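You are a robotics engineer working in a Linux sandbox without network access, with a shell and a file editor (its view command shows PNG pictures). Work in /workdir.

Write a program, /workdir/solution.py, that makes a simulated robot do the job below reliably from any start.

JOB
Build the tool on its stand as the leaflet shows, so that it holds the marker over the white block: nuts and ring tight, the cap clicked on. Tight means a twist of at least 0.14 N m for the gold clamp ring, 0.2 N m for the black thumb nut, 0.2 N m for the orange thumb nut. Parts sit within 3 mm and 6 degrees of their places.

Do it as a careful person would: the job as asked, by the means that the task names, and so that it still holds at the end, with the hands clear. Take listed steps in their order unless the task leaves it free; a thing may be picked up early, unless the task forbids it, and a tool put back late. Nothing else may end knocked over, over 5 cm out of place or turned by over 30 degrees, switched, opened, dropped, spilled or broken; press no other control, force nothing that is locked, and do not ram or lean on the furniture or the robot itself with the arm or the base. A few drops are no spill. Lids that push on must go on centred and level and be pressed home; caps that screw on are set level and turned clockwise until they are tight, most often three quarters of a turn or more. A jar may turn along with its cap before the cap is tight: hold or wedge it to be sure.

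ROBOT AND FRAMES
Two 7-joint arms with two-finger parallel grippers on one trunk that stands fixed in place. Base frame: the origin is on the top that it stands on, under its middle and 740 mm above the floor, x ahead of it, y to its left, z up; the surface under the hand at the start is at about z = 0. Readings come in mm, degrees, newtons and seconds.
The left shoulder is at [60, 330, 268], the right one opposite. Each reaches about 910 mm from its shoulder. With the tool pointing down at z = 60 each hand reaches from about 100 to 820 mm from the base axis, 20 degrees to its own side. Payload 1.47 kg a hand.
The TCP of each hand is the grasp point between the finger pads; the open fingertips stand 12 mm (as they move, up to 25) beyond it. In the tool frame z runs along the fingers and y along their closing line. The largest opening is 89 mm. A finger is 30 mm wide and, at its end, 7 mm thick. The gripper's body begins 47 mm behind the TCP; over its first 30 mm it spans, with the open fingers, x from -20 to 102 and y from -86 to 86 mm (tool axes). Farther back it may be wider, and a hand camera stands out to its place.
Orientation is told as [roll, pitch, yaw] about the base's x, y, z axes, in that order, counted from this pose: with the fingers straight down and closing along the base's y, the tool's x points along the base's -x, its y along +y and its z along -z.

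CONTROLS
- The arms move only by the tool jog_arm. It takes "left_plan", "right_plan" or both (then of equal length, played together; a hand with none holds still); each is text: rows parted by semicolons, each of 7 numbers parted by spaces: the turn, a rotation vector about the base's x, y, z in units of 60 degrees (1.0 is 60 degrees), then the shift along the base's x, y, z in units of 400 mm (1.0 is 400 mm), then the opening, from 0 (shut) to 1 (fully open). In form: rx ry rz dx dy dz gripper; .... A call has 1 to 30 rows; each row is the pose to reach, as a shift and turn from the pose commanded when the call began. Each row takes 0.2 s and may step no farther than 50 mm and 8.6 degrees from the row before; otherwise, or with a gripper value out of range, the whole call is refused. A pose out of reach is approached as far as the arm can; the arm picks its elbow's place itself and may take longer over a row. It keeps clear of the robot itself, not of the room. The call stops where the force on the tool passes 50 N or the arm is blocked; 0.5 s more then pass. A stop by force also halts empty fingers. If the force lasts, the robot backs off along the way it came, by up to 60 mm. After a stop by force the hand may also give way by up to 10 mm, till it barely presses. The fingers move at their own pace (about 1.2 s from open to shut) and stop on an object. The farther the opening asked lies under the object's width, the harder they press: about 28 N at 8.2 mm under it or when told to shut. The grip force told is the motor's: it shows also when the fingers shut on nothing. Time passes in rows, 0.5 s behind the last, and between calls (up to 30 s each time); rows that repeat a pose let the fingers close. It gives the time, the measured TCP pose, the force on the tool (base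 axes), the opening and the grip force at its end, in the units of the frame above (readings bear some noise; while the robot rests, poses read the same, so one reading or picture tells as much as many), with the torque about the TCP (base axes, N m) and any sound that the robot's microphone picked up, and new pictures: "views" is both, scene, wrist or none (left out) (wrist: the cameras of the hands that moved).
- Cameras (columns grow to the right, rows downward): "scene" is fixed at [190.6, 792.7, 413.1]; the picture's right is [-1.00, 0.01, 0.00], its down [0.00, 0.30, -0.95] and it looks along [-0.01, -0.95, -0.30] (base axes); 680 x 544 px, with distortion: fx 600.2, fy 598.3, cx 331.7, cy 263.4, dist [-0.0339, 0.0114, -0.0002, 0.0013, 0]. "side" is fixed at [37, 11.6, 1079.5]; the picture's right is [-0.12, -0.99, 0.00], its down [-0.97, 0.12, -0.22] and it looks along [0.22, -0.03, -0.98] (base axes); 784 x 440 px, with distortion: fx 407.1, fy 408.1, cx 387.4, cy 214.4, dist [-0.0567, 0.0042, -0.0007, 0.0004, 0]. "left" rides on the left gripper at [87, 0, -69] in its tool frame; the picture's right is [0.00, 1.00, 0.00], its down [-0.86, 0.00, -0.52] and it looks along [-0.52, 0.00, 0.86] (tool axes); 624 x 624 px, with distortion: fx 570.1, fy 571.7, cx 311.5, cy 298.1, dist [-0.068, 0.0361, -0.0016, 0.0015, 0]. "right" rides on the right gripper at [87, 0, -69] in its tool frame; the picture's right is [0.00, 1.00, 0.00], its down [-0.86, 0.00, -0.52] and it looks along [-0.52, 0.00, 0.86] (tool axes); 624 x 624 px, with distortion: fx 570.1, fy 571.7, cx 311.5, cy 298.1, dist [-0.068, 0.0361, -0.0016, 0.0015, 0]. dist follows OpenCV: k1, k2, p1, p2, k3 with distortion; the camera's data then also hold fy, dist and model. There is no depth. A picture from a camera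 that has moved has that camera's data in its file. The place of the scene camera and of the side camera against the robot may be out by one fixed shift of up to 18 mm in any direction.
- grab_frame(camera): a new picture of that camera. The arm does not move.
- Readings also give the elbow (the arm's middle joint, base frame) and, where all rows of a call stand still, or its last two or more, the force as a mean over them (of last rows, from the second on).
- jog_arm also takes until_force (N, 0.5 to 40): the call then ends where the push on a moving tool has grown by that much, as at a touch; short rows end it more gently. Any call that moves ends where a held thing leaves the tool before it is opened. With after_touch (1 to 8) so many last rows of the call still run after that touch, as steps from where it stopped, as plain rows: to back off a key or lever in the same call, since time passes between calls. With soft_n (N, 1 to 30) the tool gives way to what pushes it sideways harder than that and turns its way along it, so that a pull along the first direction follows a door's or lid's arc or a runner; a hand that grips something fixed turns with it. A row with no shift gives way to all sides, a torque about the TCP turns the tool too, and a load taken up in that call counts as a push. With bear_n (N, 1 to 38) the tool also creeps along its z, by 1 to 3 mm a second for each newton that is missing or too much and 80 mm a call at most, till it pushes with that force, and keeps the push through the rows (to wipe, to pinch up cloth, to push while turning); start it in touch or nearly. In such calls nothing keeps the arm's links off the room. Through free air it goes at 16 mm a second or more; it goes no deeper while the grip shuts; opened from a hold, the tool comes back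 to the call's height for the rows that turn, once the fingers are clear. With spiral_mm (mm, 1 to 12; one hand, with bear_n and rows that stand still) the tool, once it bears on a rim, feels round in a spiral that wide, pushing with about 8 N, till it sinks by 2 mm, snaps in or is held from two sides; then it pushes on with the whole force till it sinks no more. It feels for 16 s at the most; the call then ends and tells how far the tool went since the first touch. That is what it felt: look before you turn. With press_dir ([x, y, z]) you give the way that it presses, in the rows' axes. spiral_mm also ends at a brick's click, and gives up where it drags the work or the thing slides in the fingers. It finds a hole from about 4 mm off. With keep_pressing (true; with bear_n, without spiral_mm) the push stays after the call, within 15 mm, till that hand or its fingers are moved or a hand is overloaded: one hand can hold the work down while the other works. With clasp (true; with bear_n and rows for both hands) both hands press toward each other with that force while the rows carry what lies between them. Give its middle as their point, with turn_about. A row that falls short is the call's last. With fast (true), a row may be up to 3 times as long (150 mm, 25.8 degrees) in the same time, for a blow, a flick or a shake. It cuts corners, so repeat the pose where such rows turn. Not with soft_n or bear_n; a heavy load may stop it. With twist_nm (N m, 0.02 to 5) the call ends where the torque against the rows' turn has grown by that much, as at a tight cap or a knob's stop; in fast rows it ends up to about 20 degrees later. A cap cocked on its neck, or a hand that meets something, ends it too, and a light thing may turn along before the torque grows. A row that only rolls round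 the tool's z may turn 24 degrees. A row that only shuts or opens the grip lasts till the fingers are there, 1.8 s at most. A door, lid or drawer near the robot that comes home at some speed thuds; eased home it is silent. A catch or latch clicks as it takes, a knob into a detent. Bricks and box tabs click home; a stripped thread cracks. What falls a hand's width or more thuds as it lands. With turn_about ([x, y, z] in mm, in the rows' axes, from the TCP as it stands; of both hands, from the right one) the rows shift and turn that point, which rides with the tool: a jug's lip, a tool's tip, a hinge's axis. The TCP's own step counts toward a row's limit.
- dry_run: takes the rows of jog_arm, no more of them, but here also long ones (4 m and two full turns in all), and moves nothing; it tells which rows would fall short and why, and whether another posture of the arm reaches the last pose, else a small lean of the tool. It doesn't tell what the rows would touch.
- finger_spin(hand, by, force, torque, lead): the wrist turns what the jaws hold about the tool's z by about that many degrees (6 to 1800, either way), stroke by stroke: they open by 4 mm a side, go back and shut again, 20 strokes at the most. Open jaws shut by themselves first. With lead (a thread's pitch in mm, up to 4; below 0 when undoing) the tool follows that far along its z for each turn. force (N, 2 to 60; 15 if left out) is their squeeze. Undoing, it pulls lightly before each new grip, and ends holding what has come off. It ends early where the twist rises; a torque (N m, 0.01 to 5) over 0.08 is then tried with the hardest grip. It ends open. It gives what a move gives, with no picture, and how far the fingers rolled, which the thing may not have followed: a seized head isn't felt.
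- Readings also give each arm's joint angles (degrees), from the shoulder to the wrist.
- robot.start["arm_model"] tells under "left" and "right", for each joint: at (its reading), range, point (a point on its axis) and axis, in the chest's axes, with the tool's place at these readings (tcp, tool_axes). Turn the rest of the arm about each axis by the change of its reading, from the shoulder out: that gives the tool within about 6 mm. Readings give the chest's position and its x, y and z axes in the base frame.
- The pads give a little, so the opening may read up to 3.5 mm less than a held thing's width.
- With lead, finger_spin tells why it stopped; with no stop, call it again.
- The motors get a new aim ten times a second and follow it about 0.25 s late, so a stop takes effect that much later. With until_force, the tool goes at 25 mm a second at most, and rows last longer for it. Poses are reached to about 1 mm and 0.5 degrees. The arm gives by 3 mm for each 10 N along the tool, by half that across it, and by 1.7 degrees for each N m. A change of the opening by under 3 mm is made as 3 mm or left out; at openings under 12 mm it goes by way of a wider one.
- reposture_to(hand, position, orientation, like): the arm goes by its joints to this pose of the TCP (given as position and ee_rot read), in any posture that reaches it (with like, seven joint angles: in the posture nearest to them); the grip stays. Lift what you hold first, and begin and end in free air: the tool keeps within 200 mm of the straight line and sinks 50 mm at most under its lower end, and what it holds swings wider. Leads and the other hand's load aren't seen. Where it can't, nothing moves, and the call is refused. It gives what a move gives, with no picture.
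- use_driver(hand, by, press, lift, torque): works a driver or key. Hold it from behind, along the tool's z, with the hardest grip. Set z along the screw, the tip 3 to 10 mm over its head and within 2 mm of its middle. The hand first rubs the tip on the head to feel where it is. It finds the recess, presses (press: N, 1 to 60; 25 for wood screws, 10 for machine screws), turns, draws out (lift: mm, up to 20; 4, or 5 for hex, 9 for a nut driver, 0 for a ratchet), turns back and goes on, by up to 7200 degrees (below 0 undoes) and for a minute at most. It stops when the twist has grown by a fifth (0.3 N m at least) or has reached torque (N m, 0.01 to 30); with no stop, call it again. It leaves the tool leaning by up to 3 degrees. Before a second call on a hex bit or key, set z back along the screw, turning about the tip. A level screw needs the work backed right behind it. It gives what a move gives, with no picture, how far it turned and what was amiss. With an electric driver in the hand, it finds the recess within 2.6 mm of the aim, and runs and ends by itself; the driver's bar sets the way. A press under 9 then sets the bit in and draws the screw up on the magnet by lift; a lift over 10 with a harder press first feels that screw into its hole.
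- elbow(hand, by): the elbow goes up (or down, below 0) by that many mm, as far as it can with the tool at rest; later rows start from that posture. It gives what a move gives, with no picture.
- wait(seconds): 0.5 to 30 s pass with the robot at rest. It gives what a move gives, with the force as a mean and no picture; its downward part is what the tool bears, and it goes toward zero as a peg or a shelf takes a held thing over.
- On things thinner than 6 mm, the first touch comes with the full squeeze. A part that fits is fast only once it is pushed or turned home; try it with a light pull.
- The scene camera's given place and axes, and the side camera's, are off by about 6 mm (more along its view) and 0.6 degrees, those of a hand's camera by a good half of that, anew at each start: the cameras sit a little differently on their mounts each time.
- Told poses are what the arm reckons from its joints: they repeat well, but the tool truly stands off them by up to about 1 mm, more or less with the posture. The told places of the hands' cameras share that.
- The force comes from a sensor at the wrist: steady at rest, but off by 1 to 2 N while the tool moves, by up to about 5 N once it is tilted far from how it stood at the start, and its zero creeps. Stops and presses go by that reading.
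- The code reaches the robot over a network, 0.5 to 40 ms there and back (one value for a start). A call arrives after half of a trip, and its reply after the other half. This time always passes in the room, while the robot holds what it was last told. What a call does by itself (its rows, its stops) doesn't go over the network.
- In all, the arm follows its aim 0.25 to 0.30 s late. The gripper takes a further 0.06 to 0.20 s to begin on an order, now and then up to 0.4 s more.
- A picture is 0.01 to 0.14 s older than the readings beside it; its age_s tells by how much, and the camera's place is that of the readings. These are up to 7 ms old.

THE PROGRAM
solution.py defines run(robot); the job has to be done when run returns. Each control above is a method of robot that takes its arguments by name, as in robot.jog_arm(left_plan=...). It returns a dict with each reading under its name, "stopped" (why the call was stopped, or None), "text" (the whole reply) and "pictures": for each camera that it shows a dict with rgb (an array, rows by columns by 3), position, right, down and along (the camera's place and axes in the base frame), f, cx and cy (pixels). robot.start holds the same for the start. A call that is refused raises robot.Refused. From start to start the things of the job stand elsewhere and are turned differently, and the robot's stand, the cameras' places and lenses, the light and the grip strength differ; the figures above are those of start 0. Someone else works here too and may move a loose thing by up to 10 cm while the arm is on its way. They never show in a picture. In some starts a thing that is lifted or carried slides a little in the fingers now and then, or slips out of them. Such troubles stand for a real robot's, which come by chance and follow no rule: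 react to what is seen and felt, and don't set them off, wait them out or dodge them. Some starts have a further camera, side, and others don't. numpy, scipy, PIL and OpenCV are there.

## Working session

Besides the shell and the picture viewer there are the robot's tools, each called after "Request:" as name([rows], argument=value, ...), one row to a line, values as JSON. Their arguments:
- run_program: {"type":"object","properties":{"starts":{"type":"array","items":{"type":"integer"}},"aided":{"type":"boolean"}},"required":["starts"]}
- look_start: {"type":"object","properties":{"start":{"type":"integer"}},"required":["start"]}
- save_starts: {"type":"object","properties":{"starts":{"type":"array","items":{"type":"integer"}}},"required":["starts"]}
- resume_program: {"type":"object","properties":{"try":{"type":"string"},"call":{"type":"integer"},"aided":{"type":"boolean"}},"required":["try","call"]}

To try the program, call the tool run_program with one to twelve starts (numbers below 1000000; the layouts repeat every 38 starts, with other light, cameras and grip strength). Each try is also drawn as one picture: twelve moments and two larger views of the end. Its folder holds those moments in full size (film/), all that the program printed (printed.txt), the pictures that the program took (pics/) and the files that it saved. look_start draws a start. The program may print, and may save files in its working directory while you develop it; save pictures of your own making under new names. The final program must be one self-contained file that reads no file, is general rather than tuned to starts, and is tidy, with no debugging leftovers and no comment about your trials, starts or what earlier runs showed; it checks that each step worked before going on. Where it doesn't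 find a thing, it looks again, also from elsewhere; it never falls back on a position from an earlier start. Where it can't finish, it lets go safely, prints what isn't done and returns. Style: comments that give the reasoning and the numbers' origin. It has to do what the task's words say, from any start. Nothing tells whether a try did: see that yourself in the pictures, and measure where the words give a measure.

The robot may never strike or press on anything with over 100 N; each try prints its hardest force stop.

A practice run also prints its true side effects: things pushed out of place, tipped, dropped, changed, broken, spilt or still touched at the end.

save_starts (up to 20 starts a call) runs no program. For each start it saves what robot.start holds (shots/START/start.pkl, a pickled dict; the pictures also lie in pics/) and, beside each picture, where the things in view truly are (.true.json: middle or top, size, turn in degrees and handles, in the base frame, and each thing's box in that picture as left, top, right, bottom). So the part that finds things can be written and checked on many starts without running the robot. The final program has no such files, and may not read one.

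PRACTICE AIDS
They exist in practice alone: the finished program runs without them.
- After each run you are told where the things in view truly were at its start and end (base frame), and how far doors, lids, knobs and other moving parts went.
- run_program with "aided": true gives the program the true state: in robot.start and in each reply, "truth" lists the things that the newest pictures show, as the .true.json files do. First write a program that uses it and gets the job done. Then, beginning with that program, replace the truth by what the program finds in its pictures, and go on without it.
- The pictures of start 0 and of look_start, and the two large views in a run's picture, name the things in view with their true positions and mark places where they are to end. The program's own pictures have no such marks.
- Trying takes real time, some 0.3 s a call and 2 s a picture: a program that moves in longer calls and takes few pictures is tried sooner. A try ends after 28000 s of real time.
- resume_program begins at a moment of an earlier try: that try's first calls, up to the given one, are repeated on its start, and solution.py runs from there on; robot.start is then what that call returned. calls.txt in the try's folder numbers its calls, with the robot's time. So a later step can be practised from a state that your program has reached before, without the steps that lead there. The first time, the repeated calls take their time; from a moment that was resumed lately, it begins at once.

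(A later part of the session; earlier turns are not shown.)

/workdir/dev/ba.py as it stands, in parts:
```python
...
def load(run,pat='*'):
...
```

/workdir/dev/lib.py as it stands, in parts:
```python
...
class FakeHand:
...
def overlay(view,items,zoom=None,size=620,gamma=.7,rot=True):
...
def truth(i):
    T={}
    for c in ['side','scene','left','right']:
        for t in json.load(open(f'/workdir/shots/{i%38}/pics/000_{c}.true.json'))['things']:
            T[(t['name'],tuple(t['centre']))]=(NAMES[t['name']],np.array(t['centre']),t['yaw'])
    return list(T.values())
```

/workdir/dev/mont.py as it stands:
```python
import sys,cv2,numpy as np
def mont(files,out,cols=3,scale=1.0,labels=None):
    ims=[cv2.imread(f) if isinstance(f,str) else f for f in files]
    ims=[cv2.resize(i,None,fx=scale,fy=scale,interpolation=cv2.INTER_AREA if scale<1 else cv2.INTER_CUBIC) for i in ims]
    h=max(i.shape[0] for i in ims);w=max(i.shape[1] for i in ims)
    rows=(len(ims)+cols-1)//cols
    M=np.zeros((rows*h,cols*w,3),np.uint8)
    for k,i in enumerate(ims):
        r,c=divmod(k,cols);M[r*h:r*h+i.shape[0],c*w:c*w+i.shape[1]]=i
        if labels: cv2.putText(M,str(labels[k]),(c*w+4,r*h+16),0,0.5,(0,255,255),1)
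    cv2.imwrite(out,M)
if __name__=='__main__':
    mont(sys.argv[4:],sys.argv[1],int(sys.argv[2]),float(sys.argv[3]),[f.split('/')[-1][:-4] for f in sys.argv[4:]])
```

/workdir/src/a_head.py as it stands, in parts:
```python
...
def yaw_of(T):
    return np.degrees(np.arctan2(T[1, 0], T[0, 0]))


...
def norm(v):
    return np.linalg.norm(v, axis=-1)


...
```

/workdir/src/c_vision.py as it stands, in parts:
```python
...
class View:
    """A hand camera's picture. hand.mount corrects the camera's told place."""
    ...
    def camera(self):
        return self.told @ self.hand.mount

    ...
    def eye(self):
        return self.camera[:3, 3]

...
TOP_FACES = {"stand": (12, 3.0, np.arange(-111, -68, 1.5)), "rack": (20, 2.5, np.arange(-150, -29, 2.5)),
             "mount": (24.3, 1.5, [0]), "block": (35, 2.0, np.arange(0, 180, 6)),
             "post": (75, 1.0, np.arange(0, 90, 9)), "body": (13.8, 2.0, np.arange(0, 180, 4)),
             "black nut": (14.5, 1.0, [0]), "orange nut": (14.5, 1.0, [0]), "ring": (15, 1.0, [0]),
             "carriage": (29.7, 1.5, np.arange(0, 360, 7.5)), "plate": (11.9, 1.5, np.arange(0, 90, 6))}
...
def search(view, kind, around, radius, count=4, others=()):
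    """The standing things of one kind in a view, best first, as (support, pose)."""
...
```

Request:
run_program(starts=[0,15,21,23])

```text
start 0: the program ran to its end; ended at 56 s after 32 calls; force stops 0; side effects: none; picture: runs/006_start0/film.png
truly, at the start (base frame, mm): block mount middle [251.0, -329.0, 17.0], turned -27.0 degrees; white sample block middle [76.0, -109.0, 21.0], turned 161.0 degrees; profile post middle [388.0, 150.0, 38.0], turned -132.0 degrees; profile post middle [155.0, 217.0, 38.0], turned 3.0 degrees; tool body middle [297.0, 252.0, 54.0], turned 91.0 degrees; guide rod middle [426.0, -237.0, 52.0], turned -91.0 degrees; coil spring middle [426.0, -311.0, 37.0], turned -91.0 degrees; guide rod middle [425.0, -277.0, 52.0], turned -91.0 degrees; coil spring middle [425.0, -346.0, 37.0], turned -91.0 degrees; marker carriage middle [590.0, -248.0, 18.0], turned -66.0 degrees; green spring plate middle [242.0, -509.0, 6.0], turned -84.0 degrees; tracing marker middle [424.0, -421.0, 84.0], turned -91.0 degrees; black thumb nut middle [381.0, 13.0, 8.0], turned 177.0 degrees; black thumb nut middle [397.0, -104.0, 8.0], turned -133.0 degrees; orange thumb nut middle [159.0, -12.0, 8.0], turned 122.0 degrees; gold clamp ring middle [151.0, -204.0, 8.0], turned 133.0 degrees
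truly, at the end (base frame, mm): block mount middle [251.0, -329.0, 17.0], turned -27.0 degrees; white sample block middle [76.0, -109.0, 21.0], turned 161.0 degrees; profile post middle [388.0, 150.0, 38.0], turned -132.0 degrees; profile post middle [155.0, 217.0, 38.0], turned 3.0 degrees; tool body middle [297.0, 252.0, 54.0], turned 91.0 degrees; guide rod middle [426.0, -237.0, 52.0], turned -91.0 degrees; coil spring middle [426.0, -311.0, 37.0], turned -91.0 degrees; guide rod middle [425.0, -277.0, 52.0], turned -91.0 degrees; coil spring middle [425.0, -346.0, 37.0], turned -91.0 degrees; marker carriage middle [590.0, -248.0, 18.0], turned -66.0 degrees; green spring plate middle [242.0, -509.0, 6.0], turned -84.0 degrees; tracing marker middle [424.0, -421.0, 84.0], turned -91.0 degrees; black thumb nut middle [381.0, 13.0, 8.0], turned 177.0 degrees; black thumb nut middle [397.0, -104.0, 8.0], turned -133.0 degrees; orange thumb nut middle [159.0, -12.0, 8.0], turned 122.0 degrees; gold clamp ring middle [151.0, -204.0, 8.0], turned 133.0 degrees
left like [  42.   -14.    -0.   108.2    0.    85.7 -148. ] off [-0.4  0.2  0.4 -0.1 -0.   0.1  0.1] pos [ 0.2 -0.4  0. ] real 2.7 sim 4.4
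  station 360 60 -10 3.8
left like [ 29.  -32.   -0.  122.8   0.   89.2 -71. ] off [-0.  -0.3  0.   0.4  0.2 -0.3  0.1] pos [-0.6  0.2 -0.7] real 2.2 sim 2.3
  station 330 180 80 3.0
left like [ -18.5  -36.6   -0.   125.8    0.    90.8 -108.5] off [ 2.4 -0.1 -1.5  0.1 -0.9  0.1  1.2] pos [-0.5 -0.2 -0.2] real 1.7 sim 1.8
  station 330 420 90 2.5
left like [-20.9 -21.5  -0.  114.9   0.   86.6 -20.9] off [-1.2  0.2  0.7 -0.2  0.5  0.3 -0.7] pos [-0.1  0.2  0.3] real 1.5 sim 2.5
  station 400 460 180 2.7
left like [-15.7 -27.5   0.  119.6   0.   87.8 139.3] off [-1.5 -0.2  1.1  0.2  0.5 -0.  -0.6] pos [-0.3 -0.4  0.2] real 2.8 sim 3.9
  station 380 420 -25 3.6
left like [ -0.  -39.4   0.  127.5   0.   91.9  90. ] off [ 0.5 -0.1 -0.3  0.1 -0.2 -0.1  0.1] pos [ 0.2  0.1 -0.3] real 1.0 sim 1.7
  station 330 330 -90 2.2
left like [-46.6 -35.4  -0.  111.1   0.  104.3 -96.6] off [ 0.9 -0.  -0.6  0.1 -0.2  0.   0.4] pos [-0.1 -0.1 -0.5] real 2.5 sim 4.4
right like [ -4.7 -30.4  -0.4 114.6  -0.3  95.8 -30.1] off [ 0.6  0.1 -0.3 -0.1 -0.3 -0.   0.2] pos [ 0.3 -0.  -0. ] real 1.5 sim 2.1
right like [ 35.6 -25.2  -0.  117.9   0.   87.3  35.6] off [-0.8 -0.1  0.8  0.1 -0.   0.1  0. ] pos [-0.5  0.  -0.4] real 1.6 sim 2.0
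  station 340 -130 180 4.0
right like [  42.   -13.9   -0.   108.2   -0.    85.7 -148. ] off [ 2.  -0.1 -1.6 -0.  -0.5 -0.   0.6] pos [-0.3  0.3 -0.1] real 3.4 sim 4.3
  station 360 -60 10 4.6
right like [ 29.1 -32.   -0.  122.8   0.   89.1 -70.9] off [-0.3 -0.2  0.1  0.2  0.2 -0.1 -0.3] pos [-0.4 -0.2  0.1] real 1.8 sim 2.3
  station 330 -180 -80 2.7
right like [ -18.4  -36.6   -0.   125.8   -0.    90.8 -108.4] off [ 2.3  0.1 -1.5 -0.1 -0.9  0.1  0.9] pos [ 0.  -0.3  0.1] real 1.2 sim 1.8
  station 330 -420 -90 2.0
right like [-20.9 -21.5  -0.  114.9   0.   86.6 -20.9] off [-1.1  0.1  0.9 -0.1  0.3  0.2 -0.4] pos [-0.3  0.2  0.2] real 1.4 sim 2.5
  station 400 -460 180 2.7
right like [-15.7 -27.5  -0.  119.6  -0.   87.9 139.3] off [-1.7 -0.   1.4 -0.   0.5 -0.1 -0.7] pos [0.4 0.5 0. ] real 2.5 sim 3.9
  station 380 -420 25 3.6
right like [  0.  -39.4  -0.  127.5  -0.   92.   90. ] off [ 0.3 -0.1 -0.1  0.1 -0.2  0.  -0.1] pos [-0.4  0.2 -0.6] real 1.2 sim 1.7
  station 330 -330 90 2.5
right like [-46.5 -35.4  -0.  111.2   0.  104.3 -96.5] off [ 1.   0.  -0.7  0.  -0.2 -0.1  0.3] pos [ 0.2 -0.5  0. ] real 2.6 sim 4.4

start 15: the program ran to its end; ended at 56 s after 32 calls; force stops 0; side effects: none; picture: runs/006_start15/film.png
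truly, at the start (base frame, mm): block mount middle [376.0, -197.0, 17.0], turned -22.0 degrees; white sample block middle [279.0, -592.0, 21.0], turned -176.0 degrees; profile post middle [399.0, 267.0, 38.0], turned -104.0 degrees; profile post middle [188.0, 340.0, 38.0], turned 112.0 degrees; tool body middle [193.0, 70.0, 54.0], turned -177.0 degrees; guide rod middle [358.0, -325.0, 52.0], turned -107.0 degrees; coil spring middle [338.0, -396.0, 37.0], turned -107.0 degrees; guide rod middle [346.0, -363.0, 52.0], turned -107.0 degrees; coil spring middle [328.0, -429.0, 37.0], turned -107.0 degrees; marker carriage middle [213.0, -397.0, 18.0], turned -86.0 degrees; green spring plate middle [0.0, -218.0, 6.0], turned -158.0 degrees; tracing marker middle [305.0, -501.0, 84.0], turned -107.0 degrees; black thumb nut middle [20.0, 206.0, 8.0], turned 31.0 degrees; black thumb nut middle [353.0, 116.0, 8.0], turned -2.0 degrees; orange thumb nut middle [182.0, 162.0, 8.0], turned -62.0 degrees; gold clamp ring middle [498.0, -361.0, 8.0], turned 126.0 degrees
truly, at the end (base frame, mm): block mount middle [376.0, -197.0, 17.0], turned -22.0 degrees; white sample block middle [279.0, -592.0, 21.0], turned -176.0 degrees; profile post middle [399.0, 267.0, 38.0], turned -104.0 degrees; profile post middle [188.0, 340.0, 38.0], turned 112.0 degrees; tool body middle [193.0, 70.0, 54.0], turned -177.0 degrees; guide rod middle [358.0, -325.0, 52.0], turned -107.0 degrees; coil spring middle [338.0, -396.0, 37.0], turned -107.0 degrees; guide rod middle [346.0, -363.0, 52.0], turned -107.0 degrees; coil spring middle [328.0, -429.0, 37.0], turned -107.0 degrees; marker carriage middle [213.0, -397.0, 18.0], turned -86.0 degrees; green spring plate middle [0.0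, -218.0, 6.0], turned -158.0 degrees; tracing marker middle [305.0, -501.0, 84.0], turned -107.0 degrees; black thumb nut middle [20.0, 206.0, 8.0], turned 31.0 degrees; black thumb nut middle [353.0, 116.0, 8.0], turned -2.0 degrees; orange thumb nut middle [182.0, 162.0, 8.0], turned -62.0 degrees; gold clamp ring middle [498.0, -361.0, 8.0], turned 126.0 degrees
.1
left like [  42.   -14.     0.   108.3    0.    85.7 -148. ] off [ 1.9  0.2 -1.6 -0.3 -0.5  0.2  0.4] pos [0.4 0.2 0. ] real 3.0 sim 4.4
  station 360 60 -10 4.2
left like [ 29.  -32.    0.  122.9   0.   89.2 -70.9] off [-0.3  0.1  0.4  0.  -0.  -0.1  0.2] pos [-0.3 -0.4 -0.4] real 1.3 sim 2.3
  station 330 180 80 2.4
left like [ -18.5  -36.7    0.   125.9    0.    90.8 -108.5] off [ 2.4 -0.1 -1.7  0.  -0.9 -0.   1.1] pos [-0.6  0.7 -0.1] real 1.1 sim 1.8
  station 330 420 90 2.0
left like [-20.9 -21.5   0.  114.9   0.   86.6 -20.9] off [-0.5  0.1  0.3 -0.1  0.1  0.2  0. ] pos [-0.1 -0.1  0.3] real 1.4 sim 2.5
  station 400 460 180 2.7
left like [-15.7 -27.5  -0.  119.7   0.   87.9 139.3] off [-1.3 -0.1  0.9  0.   0.5 -0.2 -0.7] pos [0.2 0.2 0. ] real 2.9 sim 4.0
  station 380 420 -25 3.8
left like [ -0.  -39.5  -0.  127.5   0.   92.   90. ] off [ 0.7 -0.2 -0.3  0.1 -0.2 -0.1  0.3] pos [-0.4 -0.5  0.3] real 1.3 sim 1.7
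  station 330 330 -90 2.4
left like [-46.6 -35.4   0.  111.2   0.  104.3 -96.6] off [ 1.2 -0.1 -0.8  0.  -0.3  0.   0.4] pos [-0.9  0.  -0.1] real 2.5 sim 4.5
right like [ -4.9 -30.4  -0.3 114.7  -0.2  95.7 -30.1] off [ 0.7  0.  -0.4  0.  -0.3 -0.1  0.4] pos [ 0.4  0.2 -0.6] real 1.3 sim 2.0
right like [ 35.5 -25.3   0.  118.    0.   87.3  35.6] off [-1.1  0.1  1.  -0.1  0.3 -0.  -0.4] pos [-0.1  0.4  0. ] real 1.6 sim 2.1
  station 340 -130 180 3.9
right like [  42.   -14.    -0.   108.3   -0.    85.7 -148. ] off [ 0.7  0.1 -0.5 -0.1 -0.2 -0.   0.2] pos [ 0.2  0.2 -0.3] real 3.0 sim 4.4
  station 360 -60 10 4.2
right like [ 29.1 -32.   -0.  122.9  -0.   89.2 -70.9] off [-0.3 -0.1  0.3  0.  -0.1 -0.1  0.1] pos [-0.1 -0.2 -0.3] real 1.8 sim 2.3
  station 330 -180 -80 2.8
right like [ -18.4  -36.7   -0.   125.9   -0.    90.8 -108.4] off [ 2.2  0.2 -1.5 -0.2 -0.8  0.2  0.7] pos [-0.1 -0.1 -0.3] real 1.3 sim 1.6
  station 330 -420 -90 2.1
right like [-20.9 -21.5   0.  115.    0.   86.6 -20.9] off [-0.6  0.3  0.4 -0.4  0.2  0.2 -0.3] pos [ 0.4 -0.4  0.1] real 1.8 sim 2.5
  station 400 -460 180 3.0
right like [-15.7 -27.5  -0.  119.7  -0.   87.9 139.3] off [-1.7 -0.2  1.3  0.1  0.6 -0.1 -0.8] pos [-0.4  0.2 -0.2] real 2.5 sim 4.0
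  station 380 -420 25 3.9
right like [  0.  -39.5   0.  127.5   0.   92.   90. ] off [ 0.2 -0.2 -0.1  0.2 -0.  -0.1  0.2] pos [-0.4  0.6 -0.3] real 1.2 sim 1.7
  station 330 -330 90 2.5
right like [-46.5 -35.5  -0.  111.2  -0.  104.3 -96.6] off [ 1.1  0.2 -0.7 -0.2 -0.3  0.3  0.5] pos [-0.2  0.3  0. ] real 2.8 sim 4.5

start 21: the program ran to its end; ended at 54 s after 33 calls; force stops 0; side effects: none; picture: runs/006_start21/film.png
truly, at the start (base frame, mm): block mount middle [356.0, -290.0, 17.0], turned 45.0 degrees; white sample block middle [226.0, -342.0, 21.0], turned -88.0 degrees; profile post middle [366.0, 408.0, 38.0], turned 32.0 degrees; profile post middle [345.0, 315.0, 38.0], turned -54.0 degrees; tool body middle [389.0, 94.0, 54.0], turned 118.0 degrees; guide rod middle [454.0, -260.0, 52.0], turned -94.0 degrees; coil spring middle [451.0, -334.0, 37.0], turned -94.0 degrees; guide rod middle [452.0, -300.0, 52.0], turned -94.0 degrees; coil spring middle [449.0, -369.0, 37.0], turned -94.0 degrees; marker carriage middle [162.0, -448.0, 18.0], turned 167.0 degrees; green spring plate middle [310.0, -566.0, 6.0], turned 163.0 degrees; tracing marker middle [444.0, -444.0, 84.0], turned -94.0 degrees; black thumb nut middle [292.0, 355.0, 8.0], turned -157.0 degrees; black thumb nut middle [233.0, 164.0, 8.0], turned -105.0 degrees; orange thumb nut middle [113.0, 248.0, 8.0], turned 111.0 degrees; gold clamp ring middle [365.0, -367.0, 8.0], turned -102.0 degrees
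truly, at the end (base frame, mm): block mount middle [356.0, -290.0, 17.0], turned 45.0 degrees; white sample block middle [226.0, -342.0, 21.0], turned -88.0 degrees; profile post middle [366.0, 408.0, 38.0], turned 32.0 degrees; profile post middle [345.0, 315.0, 38.0], turned -54.0 degrees; tool body middle [389.0, 94.0, 54.0], turned 118.0 degrees; guide rod middle [454.0, -260.0, 52.0], turned -94.0 degrees; coil spring middle [451.0, -334.0, 37.0], turned -94.0 degrees; guide rod middle [452.0, -300.0, 52.0], turned -94.0 degrees; coil spring middle [449.0, -369.0, 37.0], turned -94.0 degrees; marker carriage middle [162.0, -448.0, 18.0], turned 167.0 degrees; green spring plate middle [310.0, -566.0, 6.0], turned 163.0 degrees; tracing marker middle [444.0, -444.0, 84.0], turned -94.0 degrees; black thumb nut middle [292.0, 355.0, 8.0], turned -157.0 degrees; black thumb nut middle [233.0, 164.0, 8.0], turned -105.0 degrees; orange thumb nut middle [113.0, 248.0, 8.0], turned 111.0 degrees; gold clamp ring middle [365.0, -367.0, 8.0], turned -102.0 degrees
.9
left like [  42.   -13.9   -0.   108.2   -0.    85.8 -148. ] off [ 0.4 -0.1 -0.3  0.  -0.2  0.   0.1] pos [-0.3 -0.1  0.3] real 2.7 sim 4.4
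  station 360 60 -10 3.6
left like [ 29.1 -32.   -0.  122.8   0.   89.2 -71. ] off [-0.4 -0.1  0.1  0.1  0.3 -0.1 -0.2] pos [0.1 0.3 0.2] real 1.4 sim 2.3
  station 330 180 80 2.6
left like [ -18.4  -36.6   -0.   125.8   -0.    90.8 -108.4] off [ 2.3 -0.1 -1.6  0.1 -0.9 -0.   1.1] pos [-0.6  0.5 -0.1] real 1.3 sim 1.8
  station 330 420 90 2.2
left like [-20.9 -21.5   0.  114.9   0.   86.6 -20.9] off [-0.6  0.1  0.5  0.   0.3  0.1 -0.3] pos [-0.1 -0.3 -0.3] real 1.5 sim 2.5
  station 400 460 180 2.5
left like [-15.7 -27.5  -0.  119.6   0.   87.9 139.3] off [-1.5 -0.   1.3  0.1  0.3 -0.1 -0.3] pos [ 0.2 -0.4 -0.1] real 2.7 sim 3.9
  station 380 420 -25 3.9
left like [  0.  -39.4   0.  127.4   0.   92.   90. ] off [ 0.5 -0.3 -0.3  0.3 -0.3 -0.3  0.3] pos [ 0.2  0.  -0.6] real 1.0 sim 1.7
  station 330 330 -90 1.8
left like [-46.5 -35.4  -0.  111.1   0.  104.3 -96.5] off [ 1.2 -0.1 -0.8  0.1 -0.4 -0.   0.2] pos [-0.6  0.6  0. ] real 3.0 sim 4.5
right like [ -5.  -30.4  -0.3 114.5  -0.3  95.8 -30.3] off [ 0.6 -0.  -0.2  0.2 -0.3 -0.3  0.1] pos [ 0.4 -0.1 -0.5] real 1.7 sim 2.0
right like [ 35.5 -25.3  -0.  118.   -0.   87.4  35.5] off [-0.9 -0.1  0.8  0.1  0.2 -0.2 -0.1] pos [-0.3  0.2 -0.2] real 1.5 sim 2.0
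  station 340 -130 180 4.1
right like [  42.   -14.    -0.   108.2    0.    85.8 -148. ] off [ 2.1  0.1 -1.8 -0.  -0.5  0.   0.5] pos [0.3 0.  0.1] real 3.2 sim 4.4
  station 360 -60 10 4.4
right like [ 29.1 -32.   -0.  122.8  -0.   89.2 -70.9] off [-0.3  0.   0.3  0.1  0.   0.   0. ] pos [-0.4  0.  -0.2] real 2.2 sim 2.3
  station 330 -180 -80 3.1
right like [ -18.5  -36.7   -0.   125.8   -0.    90.8 -108.4] off [ 2.3 -0.  -1.5  0.1 -0.8 -0.   1. ] pos [-0.2 -0.1  0.1] real 1.3 sim 1.8
  station 330 -420 -90 2.2
right like [-20.9 -21.5  -0.  114.9  -0.   86.6 -20.9] off [-1.1  0.1  0.7 -0.1  0.4  0.1 -0.4] pos [-0.2 -0.1  0.2] real 1.5 sim 2.4
  station 400 -460 180 2.8
right like [-15.7 -27.5  -0.  119.6   0.   87.9 139.3] off [-2.  -0.2  1.4  0.2  0.7 -0.2 -0.9] pos [-0.3 -0.1 -0.1] real 2.5 sim 3.9
  station 380 -420 25 3.7
right like [ -0.  -39.5  -0.  127.5   0.   92.   90. ] off [ 0.   0.1  0.1  0.  -0.1  0.1 -0.1] pos [-0.5  0.2 -0.8] real 0.9 sim 1.8
  station 330 -330 90 2.3
right like [-46.6 -35.4  -0.  111.1  -0.  104.3 -96.6] off [ 1.1 -0.1 -0.6 -0.  -0.3 -0.   0.5] pos [-0.2 -0.2  0.3] real 2.7 sim 4.4

start 23: the program ran to its end; ended at 56 s after 33 calls; force stops 0; side effects: none; picture: runs/006_start23/film.png
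truly, at the start (base frame, mm): block mount middle [303.0, -215.0, 17.0], turned -138.0 degrees; white sample block middle [141.0, -173.0, 21.0], turned -84.0 degrees; profile post middle [175.0, 169.0, 38.0], turned -137.0 degrees; profile post middle [471.0, 443.0, 38.0], turned -81.0 degrees; tool body middle [390.0, 325.0, 54.0], turned -93.0 degrees; guide rod middle [412.0, -125.0, 52.0], turned -80.0 degrees; coil spring middle [426.0, -197.0, 37.0], turned -80.0 degrees; guide rod middle [419.0, -164.0, 52.0], turned -80.0 degrees; coil spring middle [433.0, -232.0, 37.0], turned -80.0 degrees; marker carriage middle [407.0, -41.0, 18.0], turned 5.0 degrees; green spring plate middle [315.0, -462.0, 6.0], turned 79.0 degrees; tracing marker middle [446.0, -305.0, 84.0], turned -80.0 degrees; black thumb nut middle [412.0, 88.0, 8.0], turned -123.0 degrees; black thumb nut middle [216.0, 355.0, 8.0], turned 55.0 degrees; orange thumb nut middle [137.0, 283.0, 8.0], turned 7.0 degrees; gold clamp ring middle [224.0, -315.0, 8.0], turned -177.0 degrees
truly, at the end (base frame, mm): block mount middle [303.0, -215.0, 17.0], turned -138.0 degrees; white sample block middle [141.0, -173.0, 21.0], turned -84.0 degrees; profile post middle [175.0, 169.0, 38.0], turned -137.0 degrees; profile post middle [471.0, 443.0, 38.0], turned -81.0 degrees; tool body middle [390.0, 325.0, 54.0], turned -93.0 degrees; guide rod middle [412.0, -125.0, 52.0], turned -80.0 degrees; coil spring middle [426.0, -197.0, 37.0], turned -80.0 degrees; guide rod middle [419.0, -164.0, 52.0], turned -80.0 degrees; coil spring middle [433.0, -232.0, 37.0], turned -80.0 degrees; marker carriage middle [407.0, -41.0, 18.0], turned 5.0 degrees; green spring plate middle [315.0, -462.0,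 6.0], turned 79.0 degrees; tracing marker middle [446.0, -305.0, 84.0], turned -80.0 degrees; black thumb nut middle [412.0, 88.0, 8.0], turned -123.0 degrees; black thumb nut middle [216.0, 355.0, 8.0], turned 55.0 degrees; orange thumb nut middle [137.0, 283.0, 8.0], turned 7.0 degrees; gold clamp ring middle [224.0, -315.0, 8.0], turned -177.0 degrees
left like [  42.   -14.    -0.   108.3   -0.    85.7 -148. ] off [ 2.7  0.3 -2.3 -0.3 -0.5  0.3  0.5] pos [ 0.3  0.  -0.1] real 3.2 sim 4.4
  station 360 60 -10 4.1
left like [ 29.1 -32.   -0.  122.9  -0.   89.1 -71. ] off [-0.3  0.   0.1 -0.1  0.1 -0.  -0. ] pos [0.4 0.  0.1] real 1.5 sim 2.4
  station 330 180 80 2.7
left like [ -18.4  -36.6   -0.   125.9   -0.    90.8 -108.4] off [ 2.4 -0.2 -1.7  0.1 -0.9 -0.1  0.9] pos [-0.5  0.6 -0.2] real 1.0 sim 1.8
  station 330 420 90 1.9
left like [-20.9 -21.5  -0.  115.   -0.   86.5 -20.9] off [-0.8 -0.2  0.5  0.1  0.2 -0.1 -0.3] pos [-0.4  0.2  0.5] real 1.4 sim 2.5
  station 400 460 180 2.3
left like [-15.7 -27.5   0.  119.7  -0.   87.8 139.3] off [-1.9 -0.2  1.4  0.   0.6 -0.  -0.6] pos [-0.5 -0.4  0.5] real 2.3 sim 4.0
  station 380 420 -25 3.4
left like [ -0.  -39.5   0.  127.5   0.   91.9  90. ] off [ 0.1 -0.1  0.1  0.1 -0.2  0.1  0.3] pos [-0.6 -0.3  0.1] real 1.2 sim 1.9
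  station 330 330 -90 2.1
left like [-46.5 -35.4  -0.  111.2  -0.  104.2 -96.6] off [ 0.9 -0.3 -0.4  0.1 -0.4 -0.1  0.7] pos [ 0.  -0.6  0.2] real 2.9 sim 4.5
right like [ -5.  -30.4  -0.3 114.6  -0.2  95.7 -30.3] off [ 0.6 -0.1 -0.3  0.1 -0.2 -0.   0.1] pos [ 0.2  0.5 -0.1] real 1.7 sim 2.1
right like [ 35.6 -25.3  -0.  118.   -0.   87.3  35.6] off [-0.9  0.1  0.7 -0.1  0.2  0.  -0.6] pos [-0.1  0.4 -0.2] real 1.3 sim 2.1
  station 340 -130 180 4.0
right like [  42.   -14.     0.   108.3    0.    85.7 -148. ] off [ 3.1 -0.  -2.6 -0.1 -0.7  0.   0.5] pos [-0.1  0.2  0.1] real 3.1 sim 4.4
  station 360 -60 10 4.3
right like [ 29.1 -32.   -0.  122.9  -0.   89.1 -70.9] off [-0.5 -0.1  0.1  0.   0.2 -0.  -0.2] pos [ 0.  -0.7 -0.1] real 1.9 sim 2.4
  station 330 -180 -80 2.9
right like [ -18.4  -36.7    0.   125.9    0.    90.8 -108.4] off [ 2.1 -0.1 -1.5  0.1 -0.8 -0.2  0.6] pos [ 0.  -0.2 -0.6] real 1.3 sim 1.9
  station 330 -420 -90 2.2
right like [-20.9 -21.5  -0.  115.   -0.   86.5 -20.9] off [-0.8  0.2  0.6 -0.3  0.2  0.4 -0.3] pos [ 0.   0.2 -0.2] real 1.8 sim 2.6
  station 400 -460 180 3.4
right like [-15.7 -27.5  -0.  119.7  -0.   87.8 139.3] off [-1.2  0.   0.8 -0.   0.3 -0.  -0.3] pos [ 0.2 -0.4 -0.2] real 2.3 sim 4.0
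  station 380 -420 25 3.3
right like [  0.  -39.5  -0.  127.5  -0.   91.9  90. ] off [ 0.8 -0.3 -0.5  0.3 -0.4 -0.1  0.2] pos [-0.4  0.1 -0.6] real 1.0 sim 1.8
  station 330 -330 90 2.6
right like [-46.5 -35.5  -0.  111.2   0.  104.2 -96.5] off [ 0.9 -0.  -0.6 -0.  -0.2 -0.   0.5] pos [ 0.  -0.1 -0.1] real 2.5 sim 4.5
```

```bash
cd /workdir; ls runs; cat runs/*_start15/printed.txt
```

```text
003_start0
004_start0
005_start0
006_start0
006_start15
006_start21
006_start23
right like [-46.5 -35.5  -0.  111.2  -0.  104.3 -96.6] off [ 1.2 -0.2 -0.6  0.2 -0.4 -0.2  0.7] pos [-0.1  0.4 -0.5] real 4.2 sim 5.9
left like [ 35.5 -25.3  -0.  118.    0.   87.3  35.5] off [-1.3  0.   1.  -0.1  0.4  0.1 -0.5] pos [-0.2  0.5  0. ] real 3.1 sim 3.9
  station 340 130 180 4.1
left like [  42.   -14.     0.   108.3    0.    85.7 -148. ] off [ 1.9  0.2 -1.6 -0.3 -0.5  0.2  0.4] pos [0.4 0.2 0. ] real 3.0 sim 4.4
  station 360 60 -10 4.2
left like [ 29.  -32.    0.  122.9   0.   89.2 -70.9] off [-0.3  0.1  0.4  0.  -0.  -0.1  0.2] pos [-0.3 -0.4 -0.4] real 1.3 sim 2.3
  station 330 180 80 2.4
left like [ -18.5  -36.7    0.   125.9    0.    90.8 -108.5] off [ 2.4 -0.1 -1.7  0.  -0.9 -0.   1.1] pos [-0.6  0.7 -0.1] real 1.1 sim 1.8
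  station 330 420 90 2.0
left like [-20.9 -21.5   0.  114.9   0.   86.6 -20.9] off [-0.5  0.1  0.3 -0.1  0.1  0.2  0. ] pos [-0.1 -0.1  0.3] real 1.4 sim 2.5
  station 400 460 180 2.7
left like [-15.7 -27.5  -0.  119.7   0.   87.9 139.3] off [-1.3 -0.1  0.9  0.   0.5 -0.2 -0.7] pos [0.2 0.2 0. ] real 2.9 sim 4.0
  station 380 420 -25 3.8
left like [ -0.  -39.5  -0.  127.5   0.   92.   90. ] off [ 0.7 -0.2 -0.3  0.1 -0.2 -0.1  0.3] pos [-0.4 -0.5  0.3] real 1.3 sim 1.7
  station 330 330 -90 2.4
left like [-46.6 -35.4   0.  111.2   0.  104.3 -96.6] off [ 1.2 -0.1 -0.8  0.  -0.3  0.   0.4] pos [-0.9  0.  -0.1] real 2.5 sim 4.5
right like [ -4.9 -30.4  -0.3 114.7  -0.2  95.7 -30.1] off [ 0.7  0.  -0.4  0.  -0.3 -0.1  0.4] pos [ 0.4  0.2 -0.6] real 1.3 sim 2.0
right like [ 35.5 -25.3   0.  118.    0.   87.3  35.6] off [-1.1  0.1  1.  -0.1  0.3 -0.  -0.4] pos [-0.1  0.4  0. ] real 1.6 sim 2.1
  station 340 -130 180 3.9
right like [  42.   -14.    -0.   108.3   -0.    85.7 -148. ] off [ 0.7  0.1 -0.5 -0.1 -0.2 -0.   0.2] pos [ 0.2  0.2 -0.3] real 3.0 sim 4.4
  station 360 -60 10 4.2
right like [ 29.1 -32.   -0.  122.9  -0.   89.2 -70.9] off [-0.3 -0.1  0.3  0.  -0.1 -0.1  0.1] pos [-0.1 -0.2 -0.3] real 1.8 sim 2.3
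  station 330 -180 -80 2.8
right like [ -18.4  -36.7   -0.   125.9   -0.    90.8 -108.4] off [ 2.2  0.2 -1.5 -0.2 -0.8  0.2  0.7] pos [-0.1 -0.1 -0.3] real 1.3 sim 1.6
  station 330 -420 -90 2.1
right like [-20.9 -21.5   0.  115.    0.   86.6 -20.9] off [-0.6  0.3  0.4 -0.4  0.2  0.2 -0.3] pos [ 0.4 -0.4  0.1] real 1.8 sim 2.5
  station 400 -460 180 3.0
right like [-15.7 -27.5  -0.  119.7  -0.   87.9 139.3] off [-1.7 -0.2  1.3  0.1  0.6 -0.1 -0.8] pos [-0.4  0.2 -0.2] real 2.5 sim 4.0
  station 380 -420 25 3.9
right like [  0.  -39.5   0.  127.5   0.   92.   90. ] off [ 0.2 -0.2 -0.1  0.2 -0.  -0.1  0.2] pos [-0.4  0.6 -0.3] real 1.2 sim 1.7
  station 330 -330 90 2.5
right like [-46.5 -35.5  -0.  111.2  -0.  104.3 -96.6] off [ 1.1  0.2 -0.7 -0.2 -0.3  0.3  0.5] pos [-0.2  0.3  0. ] real 2.8 sim 4.5
```

```bash
cd /workdir; ls runs/006_start15 runs/006_start15/pics | head -30; cat > dev/t5.py <<'EOF'
import sys; sys.path.insert(0,'/workdir/dev')
from lib import *
import time
from mont import mont
run=sys.argv[1]; i=int(run.split('start')[1]); TR=truth(i); ims=[]
rec=[]
for n,(h,p) in enumerate(pickle.load(open(f'runs/{run}/survey.pkl','rb'))):
    v=View(p,FakeHand(),88.8); around=v.eye[:2]+250*v.camera[:2,2]/norm(v.camera[:2,2]); items=[]; t=time.time()
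    for kind in TOP_FACES:
        for sup,T in search(v,kind,around,330):
            tr=[t for t in TR if t[0]==kind]; d=[norm(t[1][:2]-T[:2,3]) for t in tr]
            rec.append((kind,bool(d and min(d)<12),round(sup,2),n,T[:2,3].round().tolist(),round(yaw_of(T))))
            if sup>.45: items.append((kind,T))
    ims.append(overlay(v,items,size=400,rot=False))
print(time.time()-t)
for k in TOP_FACES:
    print(k,'TRUE',[r[2] for r in rec if r[0]==k and r[1]]); print('     other',[r[2:] for r in rec if r[0]==k and not r[1] and r[2]>.4])
mont(ims,'view/a.png',5)
EOF
python dev/t5.py 006_start15
```

```text
runs/006_start15:
calls.txt
film
film.png
pics
printed.txt
solution.py
survey.pkl

runs/006_start15/pics:
000_left.json
000_left.png
000_right.json
000_right.png
000_scene.json
000_scene.png
000_side.json
000_side.png
004_left.json
004_left.png
007_left.json
007_left.png
009_left.json
009_left.png
011_left.json
011_left.png
014_left.json
014_left.png
016_left.json
016_left.png
1.7141613960266113
stand TRUE []
     other [(np.float64(0.93), 0, [238.0, -118.0], -90), (0.6, 0, [238.0, -103.0], -90), (0.45, 1, [515.0, -114.0], -96), (0.42, 1, [527.0, 6.0], -95), (0.48, 3, [411.0, 682.0], -90), (0.44, 3, [411.0, 728.0], -90), (0.91, 6, [244.0, -116.0], -90), (0.47, 6, [244.0, -68.0], -89), (0.43, 6, [528.0, 4.0], -95), (0.66, 7, [242.0, -118.0], -90), (0.41, 7, [241.0, -68.0], -89), (0.46, 8, [512.0, -112.0], -95), (0.78, 13, [241.0, -120.0], -90), (0.52, 13, [241.0, -68.0], -90)]
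rack TRUE []
     other [(0.85, 9, [334.0, -408.0], -107), (0.6, 9, [320.0, -452.0], -107), (0.84, 10, [333.0, -413.0], -107), (0.52, 10, [320.0, -459.0], -107), (0.78, 11, [332.0, -414.0], -107), (0.53, 11, [321.0, -450.0], -107), (0.49, 11, [341.0, -386.0], -107), (0.47, 11, [316.0, -467.0], -107), (np.float64(0.66), 12, [331.0, -414.0], -108), (0.45, 12, [351.0, -351.0], -108), (np.float64(0.45), 12, [344.0, -374.0], -107)]
mount TRUE [0.57, 0.72, 0.71, 0.83, 0.86]
     other [(0.45, 1, [374.0, -177.0], 26), (0.43, 3, [444.0, 829.0], 76), (0.41, 3, [222.0, 848.0], 102), (0.43, 11, [302.0, -499.0], 98)]
block TRUE [0.59, 0.71, 0.65]
     other [(0.54, 8, [465.0, -189.0], -95), (0.42, 8, [484.0, -196.0], 85), (0.66, 11, [316.0, -487.0], 73)]
post TRUE [0.9, 0.86, 0.84, 0.8, 0.79, 0.77, 0.88, 0.87, 0.81]
     other [(0.44, 8, [825.0, -39.0], 85), (0.41, 10, [313.0, -514.0], 77)]
body TRUE [0.82, 0.87, 0.75, 0.79]
     other [(0.41, 3, [493.0, 988.0], 75), (0.41, 4, [-192.0, 411.0], -174)]
black nut TRUE [0.92, 0.81, 0.82, np.float64(0.96), 0.92, 0.72, 0.91]
     other [(0.69, 1, [701.0, 39.0], 2), (0.46, 2, [441.0, 652.0], 5), (0.46, 3, [447.0, 861.0], -2), (0.64, 8, [690.0, 108.0], -2)]
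orange nut TRUE [0.99, 0.98, 0.97]
     other []
ring TRUE [0.85, 0.93, 0.9, 0.84]
     other []
carriage TRUE [np.float64(0.78), 0.85, 0.9, 0.87, np.float64(0.71)]
     other [(0.42, 7, [211.0, -342.0], 94), (0.48, 9, [213.0, -343.0], 94), (np.float64(0.6), 10, [213.0, -347.0], 93), (0.46, 11, [212.0, -348.0], 93)]
plate TRUE [0.95]
     other [(0.52, 7, [-0.0, -204.0], 21)]
```

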